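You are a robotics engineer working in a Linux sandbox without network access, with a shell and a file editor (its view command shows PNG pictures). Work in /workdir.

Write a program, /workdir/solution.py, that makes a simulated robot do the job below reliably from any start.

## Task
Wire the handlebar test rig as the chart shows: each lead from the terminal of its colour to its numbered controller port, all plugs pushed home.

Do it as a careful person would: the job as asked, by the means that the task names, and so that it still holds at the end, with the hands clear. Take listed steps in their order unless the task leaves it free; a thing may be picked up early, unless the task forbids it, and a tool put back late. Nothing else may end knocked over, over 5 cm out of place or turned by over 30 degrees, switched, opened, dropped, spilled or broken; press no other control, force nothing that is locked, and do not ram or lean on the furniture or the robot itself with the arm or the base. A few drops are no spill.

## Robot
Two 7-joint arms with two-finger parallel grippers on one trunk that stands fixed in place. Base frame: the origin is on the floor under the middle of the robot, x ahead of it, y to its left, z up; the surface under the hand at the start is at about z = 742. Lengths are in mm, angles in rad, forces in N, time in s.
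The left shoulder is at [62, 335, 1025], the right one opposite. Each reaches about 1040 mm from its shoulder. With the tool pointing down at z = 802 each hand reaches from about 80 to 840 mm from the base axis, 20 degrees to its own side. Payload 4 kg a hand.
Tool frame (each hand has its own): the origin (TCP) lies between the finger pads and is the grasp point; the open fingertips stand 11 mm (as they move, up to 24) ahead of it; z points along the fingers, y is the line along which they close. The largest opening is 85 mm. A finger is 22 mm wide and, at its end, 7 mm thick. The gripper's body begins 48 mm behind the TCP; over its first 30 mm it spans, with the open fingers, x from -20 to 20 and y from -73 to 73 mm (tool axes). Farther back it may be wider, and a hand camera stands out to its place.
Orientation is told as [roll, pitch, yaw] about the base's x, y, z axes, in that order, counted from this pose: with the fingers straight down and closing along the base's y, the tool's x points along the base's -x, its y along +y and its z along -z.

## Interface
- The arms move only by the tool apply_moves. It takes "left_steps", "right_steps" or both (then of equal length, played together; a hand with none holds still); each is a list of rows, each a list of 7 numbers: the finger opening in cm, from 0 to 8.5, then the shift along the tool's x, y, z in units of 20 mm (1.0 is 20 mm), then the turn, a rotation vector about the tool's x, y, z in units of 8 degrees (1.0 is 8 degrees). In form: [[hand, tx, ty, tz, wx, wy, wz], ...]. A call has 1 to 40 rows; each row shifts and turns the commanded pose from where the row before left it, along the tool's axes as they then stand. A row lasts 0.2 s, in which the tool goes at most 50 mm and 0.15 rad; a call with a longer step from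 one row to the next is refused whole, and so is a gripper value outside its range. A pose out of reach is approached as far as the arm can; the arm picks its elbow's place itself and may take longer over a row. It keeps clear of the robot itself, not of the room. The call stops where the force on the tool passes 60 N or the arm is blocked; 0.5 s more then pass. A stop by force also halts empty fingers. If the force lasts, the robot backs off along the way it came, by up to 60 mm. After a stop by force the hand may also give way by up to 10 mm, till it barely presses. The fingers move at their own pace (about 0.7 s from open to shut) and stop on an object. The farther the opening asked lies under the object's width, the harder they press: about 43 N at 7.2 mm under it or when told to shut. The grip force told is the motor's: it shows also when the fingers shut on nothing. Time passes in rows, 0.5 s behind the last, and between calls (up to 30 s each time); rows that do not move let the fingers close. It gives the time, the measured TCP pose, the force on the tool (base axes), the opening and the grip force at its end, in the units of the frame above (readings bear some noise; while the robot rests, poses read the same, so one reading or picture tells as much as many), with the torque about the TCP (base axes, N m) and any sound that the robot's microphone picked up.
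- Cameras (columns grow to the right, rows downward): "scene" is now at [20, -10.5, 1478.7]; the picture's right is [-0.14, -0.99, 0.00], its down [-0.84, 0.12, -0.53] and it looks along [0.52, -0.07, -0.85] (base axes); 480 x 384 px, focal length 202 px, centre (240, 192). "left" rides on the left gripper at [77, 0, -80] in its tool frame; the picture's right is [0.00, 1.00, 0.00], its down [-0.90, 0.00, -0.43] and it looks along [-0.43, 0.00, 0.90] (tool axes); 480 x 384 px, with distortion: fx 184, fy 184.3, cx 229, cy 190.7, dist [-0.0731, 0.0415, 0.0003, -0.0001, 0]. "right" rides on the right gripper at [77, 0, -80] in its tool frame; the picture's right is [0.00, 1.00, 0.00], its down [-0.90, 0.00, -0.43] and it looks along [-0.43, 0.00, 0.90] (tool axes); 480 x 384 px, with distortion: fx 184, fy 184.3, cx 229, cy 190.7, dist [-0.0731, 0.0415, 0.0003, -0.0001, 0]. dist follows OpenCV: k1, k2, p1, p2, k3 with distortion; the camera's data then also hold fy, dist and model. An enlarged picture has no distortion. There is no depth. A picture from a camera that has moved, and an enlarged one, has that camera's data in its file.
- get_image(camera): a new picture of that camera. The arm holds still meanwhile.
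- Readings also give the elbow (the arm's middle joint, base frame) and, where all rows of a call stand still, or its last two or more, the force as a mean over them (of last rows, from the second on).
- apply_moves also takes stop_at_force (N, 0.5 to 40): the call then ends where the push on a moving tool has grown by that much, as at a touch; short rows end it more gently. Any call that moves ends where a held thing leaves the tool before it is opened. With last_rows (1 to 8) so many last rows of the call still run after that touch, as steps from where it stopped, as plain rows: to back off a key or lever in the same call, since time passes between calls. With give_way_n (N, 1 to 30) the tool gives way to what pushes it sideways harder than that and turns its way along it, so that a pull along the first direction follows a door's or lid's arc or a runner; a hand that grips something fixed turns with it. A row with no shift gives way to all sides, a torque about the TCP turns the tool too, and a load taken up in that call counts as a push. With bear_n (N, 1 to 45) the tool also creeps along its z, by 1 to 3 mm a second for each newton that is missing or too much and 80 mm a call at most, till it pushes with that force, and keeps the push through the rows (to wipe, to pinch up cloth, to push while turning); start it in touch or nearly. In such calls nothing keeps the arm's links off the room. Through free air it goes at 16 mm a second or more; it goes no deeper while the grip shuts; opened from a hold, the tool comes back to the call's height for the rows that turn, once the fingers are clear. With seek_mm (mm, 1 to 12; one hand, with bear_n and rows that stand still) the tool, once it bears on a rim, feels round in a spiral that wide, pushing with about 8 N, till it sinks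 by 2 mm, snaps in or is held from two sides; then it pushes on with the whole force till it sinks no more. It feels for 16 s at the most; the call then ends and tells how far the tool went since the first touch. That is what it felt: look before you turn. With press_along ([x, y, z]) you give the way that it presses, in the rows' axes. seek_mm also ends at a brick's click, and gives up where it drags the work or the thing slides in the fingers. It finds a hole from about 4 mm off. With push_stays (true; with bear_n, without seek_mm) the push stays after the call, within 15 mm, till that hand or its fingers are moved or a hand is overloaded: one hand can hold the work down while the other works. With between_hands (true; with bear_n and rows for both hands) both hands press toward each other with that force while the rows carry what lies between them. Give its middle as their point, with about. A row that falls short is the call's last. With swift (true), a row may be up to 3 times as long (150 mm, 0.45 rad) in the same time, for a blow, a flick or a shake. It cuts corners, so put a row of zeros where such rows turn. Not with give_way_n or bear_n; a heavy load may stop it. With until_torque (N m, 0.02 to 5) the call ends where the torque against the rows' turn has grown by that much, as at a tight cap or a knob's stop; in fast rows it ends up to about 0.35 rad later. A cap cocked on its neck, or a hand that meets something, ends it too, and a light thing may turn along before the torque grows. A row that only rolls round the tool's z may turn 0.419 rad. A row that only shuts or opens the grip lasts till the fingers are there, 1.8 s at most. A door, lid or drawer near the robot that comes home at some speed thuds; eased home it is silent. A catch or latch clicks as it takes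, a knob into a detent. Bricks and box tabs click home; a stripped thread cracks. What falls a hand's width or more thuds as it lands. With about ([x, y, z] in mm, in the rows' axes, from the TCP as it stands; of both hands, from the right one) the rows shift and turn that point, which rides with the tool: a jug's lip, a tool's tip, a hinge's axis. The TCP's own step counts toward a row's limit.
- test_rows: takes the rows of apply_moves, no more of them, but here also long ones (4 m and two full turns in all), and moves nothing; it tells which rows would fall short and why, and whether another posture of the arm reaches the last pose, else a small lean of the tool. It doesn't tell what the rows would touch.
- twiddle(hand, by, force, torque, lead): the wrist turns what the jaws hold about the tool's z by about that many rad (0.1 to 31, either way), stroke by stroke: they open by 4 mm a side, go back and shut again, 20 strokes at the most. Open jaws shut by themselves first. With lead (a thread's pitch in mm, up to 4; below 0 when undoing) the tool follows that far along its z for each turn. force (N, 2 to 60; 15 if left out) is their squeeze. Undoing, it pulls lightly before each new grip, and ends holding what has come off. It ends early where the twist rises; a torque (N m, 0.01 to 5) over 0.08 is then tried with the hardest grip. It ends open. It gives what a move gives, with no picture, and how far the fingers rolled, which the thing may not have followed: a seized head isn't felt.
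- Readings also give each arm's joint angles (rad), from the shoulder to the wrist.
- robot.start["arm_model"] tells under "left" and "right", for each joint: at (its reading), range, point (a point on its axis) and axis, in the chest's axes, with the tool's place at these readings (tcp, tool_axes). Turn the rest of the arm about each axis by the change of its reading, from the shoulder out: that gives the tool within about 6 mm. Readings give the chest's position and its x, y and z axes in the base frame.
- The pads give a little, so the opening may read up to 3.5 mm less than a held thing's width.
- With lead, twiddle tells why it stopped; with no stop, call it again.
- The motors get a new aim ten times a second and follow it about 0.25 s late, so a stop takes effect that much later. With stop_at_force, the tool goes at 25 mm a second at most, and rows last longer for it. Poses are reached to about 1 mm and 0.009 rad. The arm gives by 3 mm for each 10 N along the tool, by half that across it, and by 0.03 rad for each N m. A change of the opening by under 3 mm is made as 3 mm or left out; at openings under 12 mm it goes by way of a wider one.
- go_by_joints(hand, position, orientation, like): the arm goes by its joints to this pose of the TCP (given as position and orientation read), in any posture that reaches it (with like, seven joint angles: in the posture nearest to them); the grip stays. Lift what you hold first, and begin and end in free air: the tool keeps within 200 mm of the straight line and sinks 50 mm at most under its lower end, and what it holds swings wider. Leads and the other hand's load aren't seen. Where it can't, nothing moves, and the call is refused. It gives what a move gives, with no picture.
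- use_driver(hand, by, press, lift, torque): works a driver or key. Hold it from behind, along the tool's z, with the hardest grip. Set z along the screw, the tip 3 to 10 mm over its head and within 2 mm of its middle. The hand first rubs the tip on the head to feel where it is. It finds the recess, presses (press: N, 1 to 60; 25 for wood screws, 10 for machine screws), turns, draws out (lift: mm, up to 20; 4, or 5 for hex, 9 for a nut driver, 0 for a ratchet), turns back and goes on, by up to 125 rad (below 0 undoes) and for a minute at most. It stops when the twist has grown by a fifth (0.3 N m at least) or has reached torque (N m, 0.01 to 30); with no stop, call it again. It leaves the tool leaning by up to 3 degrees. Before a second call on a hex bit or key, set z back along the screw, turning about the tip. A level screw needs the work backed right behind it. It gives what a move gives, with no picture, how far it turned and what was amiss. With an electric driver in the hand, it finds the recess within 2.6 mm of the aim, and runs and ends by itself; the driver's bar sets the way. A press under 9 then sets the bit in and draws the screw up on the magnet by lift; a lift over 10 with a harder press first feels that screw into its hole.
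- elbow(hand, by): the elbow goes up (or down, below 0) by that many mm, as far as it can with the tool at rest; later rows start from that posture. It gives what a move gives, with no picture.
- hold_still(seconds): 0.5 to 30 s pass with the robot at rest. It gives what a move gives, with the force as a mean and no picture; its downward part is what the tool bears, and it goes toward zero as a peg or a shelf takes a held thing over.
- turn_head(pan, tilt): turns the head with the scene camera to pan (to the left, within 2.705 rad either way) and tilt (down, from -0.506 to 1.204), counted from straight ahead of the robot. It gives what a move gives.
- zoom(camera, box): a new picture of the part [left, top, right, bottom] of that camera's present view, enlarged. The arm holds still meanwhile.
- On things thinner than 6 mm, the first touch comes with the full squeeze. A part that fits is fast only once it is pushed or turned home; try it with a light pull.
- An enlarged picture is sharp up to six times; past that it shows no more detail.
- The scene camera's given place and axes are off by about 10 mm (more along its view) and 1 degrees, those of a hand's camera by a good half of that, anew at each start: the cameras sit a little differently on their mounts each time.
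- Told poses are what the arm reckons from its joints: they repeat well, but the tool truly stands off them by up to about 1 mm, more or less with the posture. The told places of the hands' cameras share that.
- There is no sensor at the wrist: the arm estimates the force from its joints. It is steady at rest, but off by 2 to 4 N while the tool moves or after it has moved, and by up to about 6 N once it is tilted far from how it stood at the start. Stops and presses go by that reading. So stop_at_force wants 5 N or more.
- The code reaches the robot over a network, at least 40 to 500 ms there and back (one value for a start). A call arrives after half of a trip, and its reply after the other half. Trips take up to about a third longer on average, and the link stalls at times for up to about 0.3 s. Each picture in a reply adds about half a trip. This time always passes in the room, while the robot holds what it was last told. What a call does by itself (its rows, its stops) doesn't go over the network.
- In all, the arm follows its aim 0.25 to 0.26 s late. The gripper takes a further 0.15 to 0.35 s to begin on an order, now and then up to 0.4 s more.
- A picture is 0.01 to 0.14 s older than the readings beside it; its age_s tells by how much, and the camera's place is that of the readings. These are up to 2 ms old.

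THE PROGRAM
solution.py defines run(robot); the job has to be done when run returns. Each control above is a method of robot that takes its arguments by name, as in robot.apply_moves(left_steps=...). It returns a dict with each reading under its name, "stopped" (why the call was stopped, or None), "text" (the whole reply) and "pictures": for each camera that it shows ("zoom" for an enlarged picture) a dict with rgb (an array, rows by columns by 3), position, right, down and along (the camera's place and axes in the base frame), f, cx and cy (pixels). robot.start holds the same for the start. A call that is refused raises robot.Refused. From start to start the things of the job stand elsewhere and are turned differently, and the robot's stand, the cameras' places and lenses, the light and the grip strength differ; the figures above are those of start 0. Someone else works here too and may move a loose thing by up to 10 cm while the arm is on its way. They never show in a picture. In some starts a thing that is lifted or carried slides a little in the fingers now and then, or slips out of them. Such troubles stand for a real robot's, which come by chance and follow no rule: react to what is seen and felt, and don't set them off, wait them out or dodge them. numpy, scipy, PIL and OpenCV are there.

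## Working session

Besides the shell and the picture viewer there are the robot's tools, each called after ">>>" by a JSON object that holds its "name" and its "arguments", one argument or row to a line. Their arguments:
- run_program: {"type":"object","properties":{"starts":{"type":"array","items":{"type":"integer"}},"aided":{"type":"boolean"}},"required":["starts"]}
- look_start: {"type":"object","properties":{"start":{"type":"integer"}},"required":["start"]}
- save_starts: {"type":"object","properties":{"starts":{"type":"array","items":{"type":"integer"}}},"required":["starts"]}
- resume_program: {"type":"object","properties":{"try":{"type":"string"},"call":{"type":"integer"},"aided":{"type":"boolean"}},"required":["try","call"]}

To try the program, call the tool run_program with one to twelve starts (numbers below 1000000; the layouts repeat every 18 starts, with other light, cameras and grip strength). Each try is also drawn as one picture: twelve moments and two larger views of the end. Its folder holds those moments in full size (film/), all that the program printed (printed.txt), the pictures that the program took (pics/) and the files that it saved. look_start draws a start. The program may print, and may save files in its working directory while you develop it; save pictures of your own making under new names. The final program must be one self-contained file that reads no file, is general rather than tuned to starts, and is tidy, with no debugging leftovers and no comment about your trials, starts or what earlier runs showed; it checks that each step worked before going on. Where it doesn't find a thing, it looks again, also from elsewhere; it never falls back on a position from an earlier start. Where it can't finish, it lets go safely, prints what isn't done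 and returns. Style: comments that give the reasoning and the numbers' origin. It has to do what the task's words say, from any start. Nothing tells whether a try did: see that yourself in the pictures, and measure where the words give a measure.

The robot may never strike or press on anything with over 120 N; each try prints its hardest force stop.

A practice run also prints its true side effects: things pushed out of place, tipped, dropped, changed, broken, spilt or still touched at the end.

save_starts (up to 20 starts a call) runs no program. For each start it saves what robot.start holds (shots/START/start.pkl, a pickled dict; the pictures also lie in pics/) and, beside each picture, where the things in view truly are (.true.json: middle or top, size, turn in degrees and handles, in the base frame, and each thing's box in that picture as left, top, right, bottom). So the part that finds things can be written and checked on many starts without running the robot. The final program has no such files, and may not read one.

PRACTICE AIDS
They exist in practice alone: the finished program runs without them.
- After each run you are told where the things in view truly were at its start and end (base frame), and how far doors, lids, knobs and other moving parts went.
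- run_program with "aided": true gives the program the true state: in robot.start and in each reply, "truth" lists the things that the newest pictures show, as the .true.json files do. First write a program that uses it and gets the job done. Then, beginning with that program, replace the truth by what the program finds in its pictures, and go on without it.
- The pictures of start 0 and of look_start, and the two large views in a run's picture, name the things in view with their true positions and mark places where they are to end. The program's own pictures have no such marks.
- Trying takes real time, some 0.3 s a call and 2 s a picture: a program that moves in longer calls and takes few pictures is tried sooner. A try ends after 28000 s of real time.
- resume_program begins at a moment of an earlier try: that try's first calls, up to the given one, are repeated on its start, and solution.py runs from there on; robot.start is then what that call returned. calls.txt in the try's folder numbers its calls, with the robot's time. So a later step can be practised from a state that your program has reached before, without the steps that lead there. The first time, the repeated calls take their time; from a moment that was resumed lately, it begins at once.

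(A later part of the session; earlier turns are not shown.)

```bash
            stretch = (spots[j] - spots[i]) / (places[b] - places[a])
            if abs(stretch - 1) > 0.2 or abs(spots[i] - places[a]) > doubt:
                continue
            miss = np.abs((spots[i] + stretch * (places - places[a]))[:, None] - spots)
            pairings.add(tuple((k, miss[k].argmin()) for k in range(len(places)) if miss[k].min() < 3.0))
    ranked = sorted(pairings, key=len, reverse=True)
    if not ranked or len(ranked[0]) < (3 if doubt < PORTS[2] / 2 else 4):
        return {}
    if any(len(other) == len(ranked[0]) and not set(other) & set(ranked[0]) for other in ranked[1:]):
        return {}
    return {names[k]: view.project(discs[i]) for k, i in ranked[0]}


def adjust(sightings, rig, rig_doubt, mount_doubt):
    """The camera's mount and the rig's place that best explain the sockets seen, and the miss
    that is left. sightings: [(picture, {socket: pixel})]."""
    def misses(x):
        moved = Rig(rig.origin + x[6:9], rig.yaw + x[9])
        out = []
        for picture, seen in sightings:
            view = View(picture, x[:6])
            points = np.array([moved.socket(name) for name in seen])
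            scale = np.linalg.norm(points - view.position, axis=1, keepdims=True) / view.focal
            out.append(((view.project(points) - list(seen.values())) * scale).ravel())
        return np.concatenate(out)

    # A disc is found to about 0.3 mm. A mount is said to be off by a degree for each 10 mm
    # (hence 570 mm a radian); the rig's turn shows over its half length of 300 mm.
    noise = 0.3
    doubt = np.repeat([mount_doubt, mount_doubt / 570, rig_doubt, rig_doubt / 300], [3, 3, 3, 1])
    x = least_squares(lambda x: np.r_[misses(x) / noise, x / doubt], np.zeros(10),
                      x_scale=doubt, loss="soft_l1", f_scale=2.0).x
    return x[:6], Rig(rig.origin + x[6:9], rig.yaw + x[9]), np.sqrt(np.mean(misses(x) ** 2))


def read_chart(view, rig):
    """{colour: port}, or None. Each coloured line on the chart runs level to the circle of its
    port, and the circles count from the top. The white line doesn't show on the paper, so white
    has the row in which there is a circle but no line."""
    # The chart stands about 170 mm behind the sockets; this is its plane, seen from the front.
    grid = plane_grid(rig.point(170, 0), -UP, (-450, 0), -leftward(rig.yaw), (-330, 330), 1.5)
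    image, shown = view.sample(grid)
    ends = {}
    for colour, strength in hues(balanced(image, shown)).items():
        parts, _ = ndimage.label(ndimage.binary_closing(strength * shown > 0.5, np.ones((1, 5))))
        # A label with its line is the one flat patch of its colour over 120 mm (80 cells) long.
        lines = [(k + 1, columns) for k, (rows, columns) in enumerate(ndimage.find_objects(parts))
                 if columns.stop - columns.start > max(80, 3 * (rows.stop - rows.start))]
        if len(lines) != 1:
            return None
        label, end = lines[0][0], lines[0][1].stop
        ends[colour] = np.array([np.nonzero(parts[:, end - 8:end] == label)[0].mean(), end])
    heights = np.sort([end[0] for end in ends.values()])
    pitch = np.median(np.diff(heights))         # at most one of the three gaps is a double one
    rows = {colour: int(round((end[0] - heights[0]) / max(pitch, 1))) for colour, end in ends.items()}
    if pitch < 10 or len(set(rows.values())) < 4 or max(rows.values()) > 4:
        return None
    slope, first = np.polyfit(list(rows.values()), list(ends.values()), 1)

    def circle(row):
        y, x = first + row * slope
        return cv2.getRectSubPix(image.min(-1), (int(pitch), int(0.8 * pitch)), (x + 0.45 * pitch, y)).ravel()

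    typical = np.mean([circle(row) for row in rows.values()], axis=0)
    free = [row for row in range(max(rows.values()) - 4, 5) if row not in rows.values()]
    rows["white"] = max(free, key=lambda row: np.corrcoef(circle(row), typical)[0, 1])
    return {colour: row - min(rows.values()) + 1 for colour, row in rows.items()}
E
cat > src/40_leads.py <<'E'


# ---------------------------------------------------------------- finding plugs and cords

@dataclass
class Plug:
    """A plug that lies on the bench with its pin toward `yaw`, or a place for one."""
    colour: str
    centre: np.ndarray
    yaw: float
    score: float = 1.0

    def point(self, along):
        return self.centre + along * heading(self.yaw)

    def moved(self, by):
        return Plug(self.colour, self.centre + by, self.yaw)

    def patch(self, along, half_width):
        return plane_grid(self.centre, heading(self.yaw), along, leftward(self.yaw), (-half_width, half_width), 1.0)


class Plan:
    """Pictures from one camera, redrawn as seen from straight above, for things at one level.
    `maps` tells how surely each cell has a lead's colour or is dark; `others`, for each colour,
    how surely it has that of another lead."""

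    def __init__(self, views, origin, yaw, ahead, across, step):
        self.view, self.step = views[0], step
        self.grid = plane_grid(origin, heading(yaw), ahead, leftward(yaw), across, step)
        images, masks = zip(*(view.sample(self.grid) for view in views))
        weights = np.array([ndimage.distance_transform_edt(mask) + 1e-3 for mask in masks], np.float32)[..., None]
        image, shown = (weights * images).sum(0) / weights.sum(0), np.any(masks, axis=0)
        self.image = image  #D

        # White and dark are told against the bare bench round them: the median over 50 mm.
        coarse = cv2.resize(image, None, fx=step / 2, fy=step / 2, interpolation=cv2.INTER_AREA)
        bench = cv2.medianBlur(np.clip(coarse, 0, 255).astype(np.uint8), 25).astype(np.float32)
        bench = cv2.resize(cv2.GaussianBlur(bench, (0, 0), 2), shown.shape[::-1])
        white = np.minimum(1.2 * bench + 5, 252)        # a fifth brighter, unless the camera clips
        self.maps = hues(balanced(image, shown))
        grey = 1 - np.max(list(self.maps.values()), axis=0)
        self.maps["white"] = grey * ramp(image, white - np.maximum(0.7 * (white - bench), 8), white).min(-1)
        self.maps["dark"] = grey * ramp((image / (bench + 5)).max(-1), 0.75, 0.5)
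        for layer in self.maps.values():
            layer *= shown
        self.others = {colour: np.max([self.maps[other] for other in COLOURS if other != colour], axis=0)
                       for colour in COLOURS}

    def values(self, layer, points):
        index = [(points - self.grid[0, 0]) @ (neighbour - self.grid[0, 0]) / self.step ** 2
                 for neighbour in (self.grid[1, 0], self.grid[0, 1])]
        return ndimage.map_coordinates(layer, index, order=1)

    def mean(self, layer, centres, yaws, along, across):
        """The mean of a layer over a set of points, for each of many places that a plug may have."""
        a, b = (v.ravel() for v in np.meshgrid(along, across))
        cos, sin = np.cos(yaws)[..., None], np.sin(yaws)[..., None]
        offsets = np.stack([a * cos - b * sin, a * sin + b * cos, 0 * a * cos], -1)
        return self.values(layer, centres[..., None, :] + offsets).mean(-1)

    def likeness(self, colour, centres, yaws):
        """How much like a plug (0 to 1): a coloured body wider than a cord, none of that colour
        beside or ahead of it, a black boot and a cord behind. What another cord hides counts
        a good half."""
        def part(name, along, across, credit=0.0):
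            seen = self.mean(self.maps[name], centres, yaws, along, across)
            return seen + credit * self.mean(self.others[colour], centres, yaws, along, across) if credit else seen
        body = np.minimum(*(part(colour, np.linspace(-11, 11, 7), [side * 2.5, side * 4], 0.6) for side in (-1, 1)))
        beside = part(colour, np.linspace(-20, 12, 5), [-10, 10])
        ahead = part(colour, [20, 24, 28], [-3, 0, 3])
        boot = part("dark", [-22, -20, -18], [-1.5, 0, 1.5], 0.55)
        tail = np.max([part(colour, [-28, -32], [left]) for left in (-3, 0, 3)], axis=0)
        return np.clip(body - 0.7 * beside - 0.4 * ahead, 0, 1) * (0.3 + 0.55 * boot + 0.15 * tail)

    def plugs(self, colour):
        """Everything that looks like a plug of this colour, the likeliest first."""
        # The search starts wherever the colour fills a 9 mm square, which a 4 mm cord doesn't.
        size = int(9 / self.step) | 1
        thick = cv2.blur(self.maps[colour], (size, size))
        thick -= cv2.blur(self.maps[colour], (4 * size + 1, 4 * size + 1))
        seeds = np.argwhere((thick > 0.3) & (thick == ndimage.maximum_filter(thick, size)))
        yaws = np.radians(np.arange(0, 360, 8))[:, None]
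        slide = np.arange(-14, 15, 2.0)[:, None] * np.stack([np.cos(yaws), np.sin(yaws), 0 * yaws], -1)
        found = []
        for row, column in seeds:
            centres = self.grid[row, column] + slide
            scores = self.likeness(colour, centres, yaws)
            k, j = np.unravel_index(scores.argmax(), scores.shape)
            if scores[k, j] > 0.25:
                found.append(self.refine(Plug(colour, centres[k, j], yaws[k, 0])))

        # Without a boot nothing scores over 0.3, and two plugs can't share a body or a boot.
        kept = []
        for plug in sorted(found, key=lambda plug: -plug.score):
            if plug.score > 0.35 and all(apart(plug.point(along), other.point(along)) > 2 * PLUG_RADIUS - 1
                                         for other in kept for along in (0, -20)):
                kept.append(plug)
        return kept

    def refine(self, plug):
        """Shifts and turns the plug till its outline fits: inside it the body's colour and the
        boot's black count for it, bare bench against it, and a cord on top not at all."""
        body = 2 * self.maps[plug.colour] + self.others[plug.colour] - 1
        boot = 2 * self.maps["dark"] + self.others[plug.colour] - 1
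        for size in (2.0, 1.0, 1.0, 0.5, 0.25):
            along, left, turn = size * np.array(list(itertools.product((0, -1, 1), repeat=3))).T
            centres = plug.point(along[:, None]) + left[:, None] * leftward(plug.yaw)
            yaws = plug.yaw + turn / PIN_TIP
            fit = 4 * self.mean(body, centres, yaws, np.linspace(BODY_REAR, BODY_FRONT, 20), np.linspace(-6.5, 6.5, 14))
            fit += self.mean(boot, centres, yaws, np.linspace(BOOT_END, BODY_REAR, 8), np.linspace(-3.8, 3.8, 8))
            plug = Plug(plug.colour, centres[fit.argmax()], wrap(yaws[fit.argmax()]))
        plug.score = float(self.likeness(plug.colour, plug.centre, np.array(plug.yaw)))
        return plug

    def room(self, taken, height):
        """A layer with the distance to the nearest thing in `taken`. What is thinner than half
        a cord is grain, or the glint on a pin. A cord may hang in the air, so it is counted all
        along its line of sight up to `height`."""
        thin = int(np.ceil(2.0 / self.step))
        taken = ndimage.binary_opening(taken > 0.5, np.ones((thin, thin))).astype(np.float32)
        smeared = [self.values(taken, self.view.onto_level(self.grid + up * UP, self.grid[0, 0, 2]))
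                   for up in np.arange(0, height + 1, 6)]
        return (ndimage.distance_transform_edt(np.max(smeared, axis=0) < 0.5) * self.step).astype(np.float32)

    def trace(self, colour, point, yaw):
        """Follows a cord from a point on it, also for 40 mm under other cords; a point every 5 mm."""
        trail, sure = [point], 1
        turns = np.radians(np.arange(-40, 41, 4))
        while len(trail) < min(sure + 8, CORD_LENGTH / 5 + 4):
            own, hidden = (self.mean(layer, trail[-1], yaw + turns, [3, 5, 7, 10], [-1, 0, 1])
                           for layer in (self.maps[colour], self.others[colour]))
            best = (own + 0.3 * hidden - 0.3 * np.abs(turns)).argmax()
            yaw += turns[best]
            trail.append(trail[-1] + 5 * heading(yaw))
            if own[best] > 0.4:
                sure = len(trail)
        return np.array(trail[:sure])

    def gap(self, colour, rig, socket):
        """By how much the plug in this socket stands short of home, or None if there is none.
        The plan must be at the sockets' level. The boot is the mark, as the body has the colour
        of the terminal behind it."""
        gaps, lefts = (v.ravel() for v in np.meshgrid(np.arange(-3, HOME + 2, 0.5), np.arange(-3, 3.1, 1.0)))
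        centres, yaw = rig.point(-(BODY_FRONT + gaps[:, None]), SOCKETS[socket] + lefts[:, None]), np.array(rig.yaw)
        boot = self.mean(self.maps["dark"], centres, yaw, np.linspace(BOOT_END + 2, BODY_REAR, 8), [-2, 0, 2])
        body = self.mean(self.maps[colour], centres, yaw, np.linspace(BODY_REAR + 3, BODY_REAR + 10, 8), [-3, 0, 3])
        cord = self.mean(self.maps[colour], centres, yaw, np.linspace(BOOT_END - 5, BOOT_END, 6), [0])
        best = (boot + body + cord).argmax()
        if body[best] > 0.3 and boot[best] + cord[best] > 0.4: log("  seat", socket, gaps[best], lefts[best], boot[best], body[best], cord[best])  #D
        return gaps[best] if body[best] > 0.5 and boot[best] + cord[best] > 0.6 else None


# ---------------------------------------------------------------- the plug in the hand

@dataclass
class Hold:
    """How a plug sits between the fingers: its middle in the tool's axes, and how far its nose
    dips. The pads fix the rest. It points along the tool's -x, away from the hand's camera."""
    centre: np.ndarray
    dip: float = 0.0

    @property
    def forward(self):
        return np.array([-np.cos(self.dip), 0.0, np.sin(self.dip)])

    def point(self, along, up=0.0):
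        return self.centre + along * self.forward - up * np.array([np.sin(self.dip), 0.0, np.cos(self.dip)])


def summit(signal, near):
    """The middle of the peak at this index, to a fraction of a sample."""
    index = np.arange(max(near - 5, 0), min(near + 6, len(signal)))
    weight = np.maximum(signal[index] - 0.5 * signal[index].max(), 0) + 1e-9
    return weight @ index / weight.sum()


def measure_hold(view, pose, lying, colour):
    """How the plug sits in the fingers, or None if no plug is seen there, or another cord with it.
    `lying` is the hold that it would have if it had lain flat and had not moved since.

    The camera looks along the gap between the pads. It sees three edges cross that gap: the two
    ends of the boot and the front of the body. The boot's width tells how far off they are."""
    position, axes = pose
    camera = (view.position - position) @ axes
    sight = (lying.centre - camera) * [1, 0, 1]
    distance = np.linalg.norm(sight)
    sight /= distance
    onward = np.array([-sight[2], 0.0, sight[0]])

    # A strip square to the line of sight, in cells of 0.1 mm; column 80 is the middle of the gap.
    step, first = 0.1, -30.0
    grid = plane_grid(lying.centre, onward, (first, 34), np.array([0.0, 1.0, 0.0]), (-8, 8), step)
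    strip, _ = view.sample(position + grid @ axes.T)
    line = np.log(strip[:, 72:89] + 12).mean(1)

    # The boot is a fall of the light and, 5 to 12 mm on, a rise; it is 4 to 10 mm wide.
    rise = ndimage.gaussian_filter1d(line.max(1), 1.5, order=1)
    strength, start, end = max((min(-rise[i], rise[j]), i, j) for i in range(5, 280) for j in range(i + 50, i + 120))
    if strength < 0.05:
        log("  hold: no boot", strength)  #D
        return None
    start, end = summit(-rise, start), summit(rise, end)
    row = int(start + 0.45 * (end - start))
    sideways = ndimage.gaussian_filter1d(strip[row - 6:row + 7].max(-1).mean(0), 1.2, order=1)
    width = summit(sideways, 100 + sideways[100:131].argmax()) - summit(-sideways, 30 + sideways[30:61].argmin())

    def row_of(point):
        return ((point - camera) @ onward * distance / ((point - camera) @ sight) - first) / step

    # Where the three edges are on the plug, as (along, up). The boot is a cone, 7.15 mm wide at
    # -18.1 and wider by 0.27 mm for each mm.
    boot_start, boot_end, body_front = (-23.8, 2.0), (-14.6, 4.0), (13.6, 5.5)

    def misses(x, front):
        hold = Hold(np.array([x[0], 0.0, x[1]]), x[2])
        near, far = row_of(hold.point(BOOT_END)), row_of(hold.point(BOOT_END + 10))
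        along = BOOT_END + 10 * (row - near) / (far - near)
        boot = (7.15 + 0.27 * (along + 18.1)) * distance / ((hold.point(along) - camera) @ sight) / step
        lowest = max(hold.point(*edge)[2] for edge in ((BODY_REAR, -PLUG_RADIUS), (BODY_FRONT, -PLUG_RADIUS), (PIN_TIP, -1.5)))
        return [row_of(hold.point(*boot_start)) - start, row_of(hold.point(*boot_end)) - end,
                0.0 if front is None else (row_of(hold.point(*body_front)) - front) / 1.5, (boot - width) / 0.6,
                # Weaker hints: its lowest point was on the bench, and it was about where and as expected.
                (lowest - lying.centre[2] - PLUG_RADIUS) / 1.2, (x[0] - lying.centre[0]) / 6, x[2] / 0.3]

    def fit(front):
        x = least_squares(misses, [*lying.centre[[0, 2]], 0.01], args=(front,), x_scale=[1, 1, 0.05], loss="soft_l1").x
        return Hold(np.array([x[0], 0.0, x[1]]), x[2]), np.abs(misses(x, front)[:3]).max()

    # The front edge has whatever lies behind it for a ground, so it is sought as any change of
    # colour within some 2 mm of where the boot alone puts it.
    change = np.linalg.norm(ndimage.gaussian_filter1d(line, 1.5, axis=0, order=1), axis=1)
    change -= ndimage.median_filter(change, 21)
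    expected = row_of(fit(None)[0].point(*body_front))
    likely = np.exp(-0.5 * ((np.arange(len(change)) - expected) * step / 2.0) ** 2)
    front = summit(change, (np.minimum(change, 0.04) * likely).argmax())
    hold, miss = fit(front)
    if miss > 6 or front - end < 100:
        log("  hold: no fit", miss, front - end)  #D
        return None

    body = hues(strip[int(end) + 15:int(front) - 15, 40:121])
    own = body.pop(colour).mean() if colour in body else 1.0
    foreign = np.max(list(body.values()), axis=0).mean()
    log("  hold", hold.centre - lying.centre, np.degrees(hold.dip), "miss", miss, "foreign", foreign, "own", own)  #D
    return hold if own > 0.6 and foreign < 0.08 else None
E
cat > src/50_arm.py <<'E'


# ---------------------------------------------------------------- moving

FINGERS_DOWN = np.diag([-1.0, 1.0, -1.0])       # the tool's axes at orientation [0, 0, 0]
CAMERA_PLACE = np.array([77.0, 0.0, -80.0])     # a hand's camera in the tool's axes; only for aiming zooms
CAMERA_AXES = np.array([[0.0, 1.0, 0.0], [-0.903, 0.0, -0.43], [-0.43, 0.0, 0.903]])
EASY_POSTURE = [-0.7, 0.35, -0.7, 1.6, 0.25, 1.3, 2.5]      # elbow up, each joint well inside its range


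def tool_axes(yaw, pitch=0.0):
    return Rotation.from_euler("ZY", [yaw, pitch]).as_matrix() @ FINGERS_DOWN


class Arm:
    """One arm with its gripper and camera. A pose is (position, matrix of the tool's axes)."""

    def __init__(self, robot, name):
        self.robot, self.name = robot, name
        self.reply = robot.start
        self.aim = self.pose        # rows count from the commanded pose, not from the measured one
        self.jaws = 85.0
        self.mount = np.zeros(6)
        self.rig = None             # as this arm sees it, so that its own 1 mm of error cancels
        self.parked = False

    def read(self, what):
        return np.array(self.reply[f"{self.name}_{what}"], float)

    @property
    def pose(self):
        return self.read("position"), Rotation.from_euler("xyz", self.read("orientation")).as_matrix() @ FINGERS_DOWN

    def rows(self, path, step, turn):
        """The path as rows of at most `step` and `turn`, in their units of 1 cm, 20 mm and 8 degrees."""
        rows = []
        position, axes = self.aim
        for goal, goal_axes in path:
            twist = Rotation.from_matrix(axes.T @ goal_axes).as_rotvec()
            count = int(max(np.linalg.norm(goal - position) / step, np.linalg.norm(twist) / turn)) + 1
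            for _ in range(count):
                shift = axes.T @ (goal - position) / count
                rows.append([float(v) for v in (self.jaws / 10, *shift / 20, *np.degrees(twist) / count / 8)])
                axes = axes @ Rotation.from_rotvec(twist / count).as_matrix()
            position = goal
        return rows

    def can_follow(self, path):
        rows = self.rows(path, 150.0, 0.5)
        return len(rows) <= 40 and "fall short" not in self.robot.test_rows(**{f"{self.name}_steps": rows})["text"]

    def move(self, *path, step=40.0, jaws=None, **options):
        """Goes through the poses in straight lines, and tells whether it got to the last one."""
        if jaws is not None:
            self.jaws = jaws
        self.parked = False
        rows = self.rows(path, step, 0.12)
        for first in range(0, len(rows), 40):
            self.reply = self.robot.apply_moves(**{f"{self.name}_steps": rows[first:first + 40]}, **options)
            if self.reply["stopped"] or "out of reach" in self.reply["text"]:
                self.aim = self.pose
                return False
        self.aim = path[-1]
        return True

    def shift(self, by, **options):
        return self.move((self.aim[0] + by, self.aim[1]), **options)

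    def set_jaws(self, opening):
        self.move(self.aim, jaws=opening)

    def relax(self):
        """Aims at where the tool is, so that it pushes no more."""
        self.move(self.pose)

    def park(self):
        """Goes out of the head camera's view of bench and chart, and unwinds the arm if need be."""
        if self.parked:
            return
        position, yaw = np.array([430.0, SIDE[self.name] * 430.0, 1030.0]), SIDE[self.name] * 0.45
        lifted = np.r_[self.aim[0][:2], max(self.aim[0][2], 930.0)]     # the fingers clear the handlebar
        arrived = self.move((lifted, self.aim[1]), (position, tool_axes(yaw)), step=48.0)
        if not arrived or np.abs(self.read("joint angles") - EASY_POSTURE).max() > 0.8:
            try:
                self.reply = self.robot.go_by_joints(hand=self.name, position=position.tolist(),
                                                     orientation=[0.0, 0.0, yaw], like=EASY_POSTURE)
                self.aim = self.pose if self.reply["stopped"] else (position, tool_axes(yaw))
            except self.robot.Refused:
                log("go_by_joints refused")  #D
                self.move((position, tool_axes(yaw)))
        self.parked = True

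    def look(self):
        return View(self.robot.get_image(camera=self.name)["pictures"][self.name], self.mount)

    def look_at(self, points):
        """An enlarged picture of the points."""
        position, axes = self.pose
        right, down, along = CAMERA_AXES @ axes.T
        whole = View(dict(self.robot.start["pictures"][self.name], position=position + axes @ CAMERA_PLACE,
                          right=right, down=down, along=along), self.mount)
        return View(self.robot.zoom(camera=self.name, box=whole.zoom_box(points))["pictures"]["zoom"], self.mount)


# ---------------------------------------------------------------- finding one's bearings

class Survey:
    """Finds the rig, reads the chart and calibrates all three cameras on the sockets. As told,
    the cameras are off by 5 to 10 mm, while a 4 mm pin has to meet its hole within about one."""

    def __init__(self, robot, arms):
        self.robot, self.arms = robot, arms
        self.scene_mount = np.zeros(6)
        rig = self.find_rig()
        self.chart = self.find_chart(rig)
        for arm in arms:
            self.calibrate(arm, rig)
            arm.park()
            rig = arm.rig
        self.rig = Rig(np.mean([arm.rig.origin for arm in arms], axis=0), np.mean([arm.rig.yaw for arm in arms]))
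        self.calibrate_scene()

    def scene_zoom(self, points):
        return View(self.robot.zoom(camera="scene", box=self.scene.zoom_box(points))["pictures"]["zoom"], self.scene_mount)

    def bench_views(self):
        """The bench in front of the rig, in two halves so that a cord is some three pixels wide."""
        return [self.scene_zoom([self.rig.point(inward, left, -SOCKET_HEIGHT) for inward in (-370, 50) for left in span])
                for span in ((-30, 480), (-440, 70))]

    def find_rig(self):
        for arm in self.arms:
            arm.park()
        for pan in (None, 0.0, 0.5, -0.5):
            if pan is not None:
                self.robot.turn_head(pan=pan, tilt=0.9)
            self.scene = View(self.robot.get_image(camera="scene")["pictures"]["scene"])
            rig = rough_rig(self.scene)
            if rig is not None:
                return rig
        raise Trouble("the rig is not to be seen")

    def chart_views(self, rig):
        """Views of the chart for as long as they are asked for: from the head, then from the hands."""
        for width, top in ((280, 400), (380, 500), (200, 350)):
            yield self.scene_zoom([rig.point(inward, left, up) for inward, up in ((100, 0), (200, top))
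                                   for left in (-width, width)])
        for arm in self.arms:
            arm.move((rig.point(-130, SIDE[arm.name] * 120, 300), tool_axes(rig.yaw, np.radians(-60))))
            view = arm.look()
            arm.park()
            yield view

    def find_chart(self, rig):
        """The first reading that two views agree on, or else the only one that there is."""
        readings = []
        for view in self.chart_views(rig):
            reading = read_chart(view, rig)
            log("chart", reading)  #D
            if reading in readings:
                return reading
            if reading is not None:
                readings.append(reading)
        if len(readings) != 1:
            raise Trouble("the chart can't be read")
        return readings[0]

    def calibrate(self, arm, rough):
        """Looks at the sockets with the hand turned about all three axes; only so can an error of
        the camera's mount be told from one of the rig's place."""
        # (aside from port 3, yaw, pitch and roll in degrees, distance). The first view is the
        # widest: it takes in terminals as well, which settles which port is which.
        stations = [(70, 0, -35, 0, 130), (40, 40, -25, 0, 90), (90, 5, -20, 25, 90),
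                    (90, 5, -20, -25, 90), (110, 0, -8, 0, 90), (140, -10, -45, 0, 90)]
        side, sightings, rig, miss = SIDE[arm.name], [], rough, np.inf
        for aside, yaw, pitch, roll, distance in stations * 2:
            turn = Rotation.from_euler("xyz", [roll, pitch, np.degrees(rig.yaw) + side * yaw], degrees=True)
            axes = turn.as_matrix() @ FINGERS_DOWN
            arm.move((rig.point(0, side * aside) - distance * axes[:, 2], axes), jaws=85.0)
            view = arm.look()
            seen = find_sockets(view, rig, 16 if sightings else 50)
            if seen:
                sightings.append((view.picture, seen))
                arm.mount, rig, miss = adjust(sightings, rough, rig_doubt=50.0, mount_doubt=6.0)
                log("cal", arm.name, len(seen), arm.mount[:3], rig.origin, np.degrees(rig.yaw), miss)  #D
            if len(sightings) == len(stations):
                break
        if len(sightings) < 3 or miss > 1.5:
            raise Trouble(f"the {arm.name} hand's camera does not find the sockets")
        arm.rig = rig

    def calibrate_scene(self):
        """Fits the head camera to the rig as the hands found it, from closer views if need be."""
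        sightings = []
        for width in (None, 120, 240):
            views = self.bench_views() if width is None else [
                self.scene_zoom([self.rig.point(0, left - width), self.rig.point(0, left + width)]) for left in (170, -100)]
            sightings += [(view.picture, seen) for view in views if (seen := find_sockets(view, self.rig, 45))]
            if sum(len(seen) for _, seen in sightings) >= len(SOCKETS):
                break
        if not sightings:
            raise Trouble("the head's camera does not find the sockets")
        self.scene_mount, _, _ = adjust(sightings, self.rig, rig_doubt=0.05, mount_doubt=12.0)
        self.scene = View(self.scene.picture, self.scene_mount)
        log("scene", [len(s) for _, s in sightings], self.scene_mount)  #D
E
```

```text
(no output)
```

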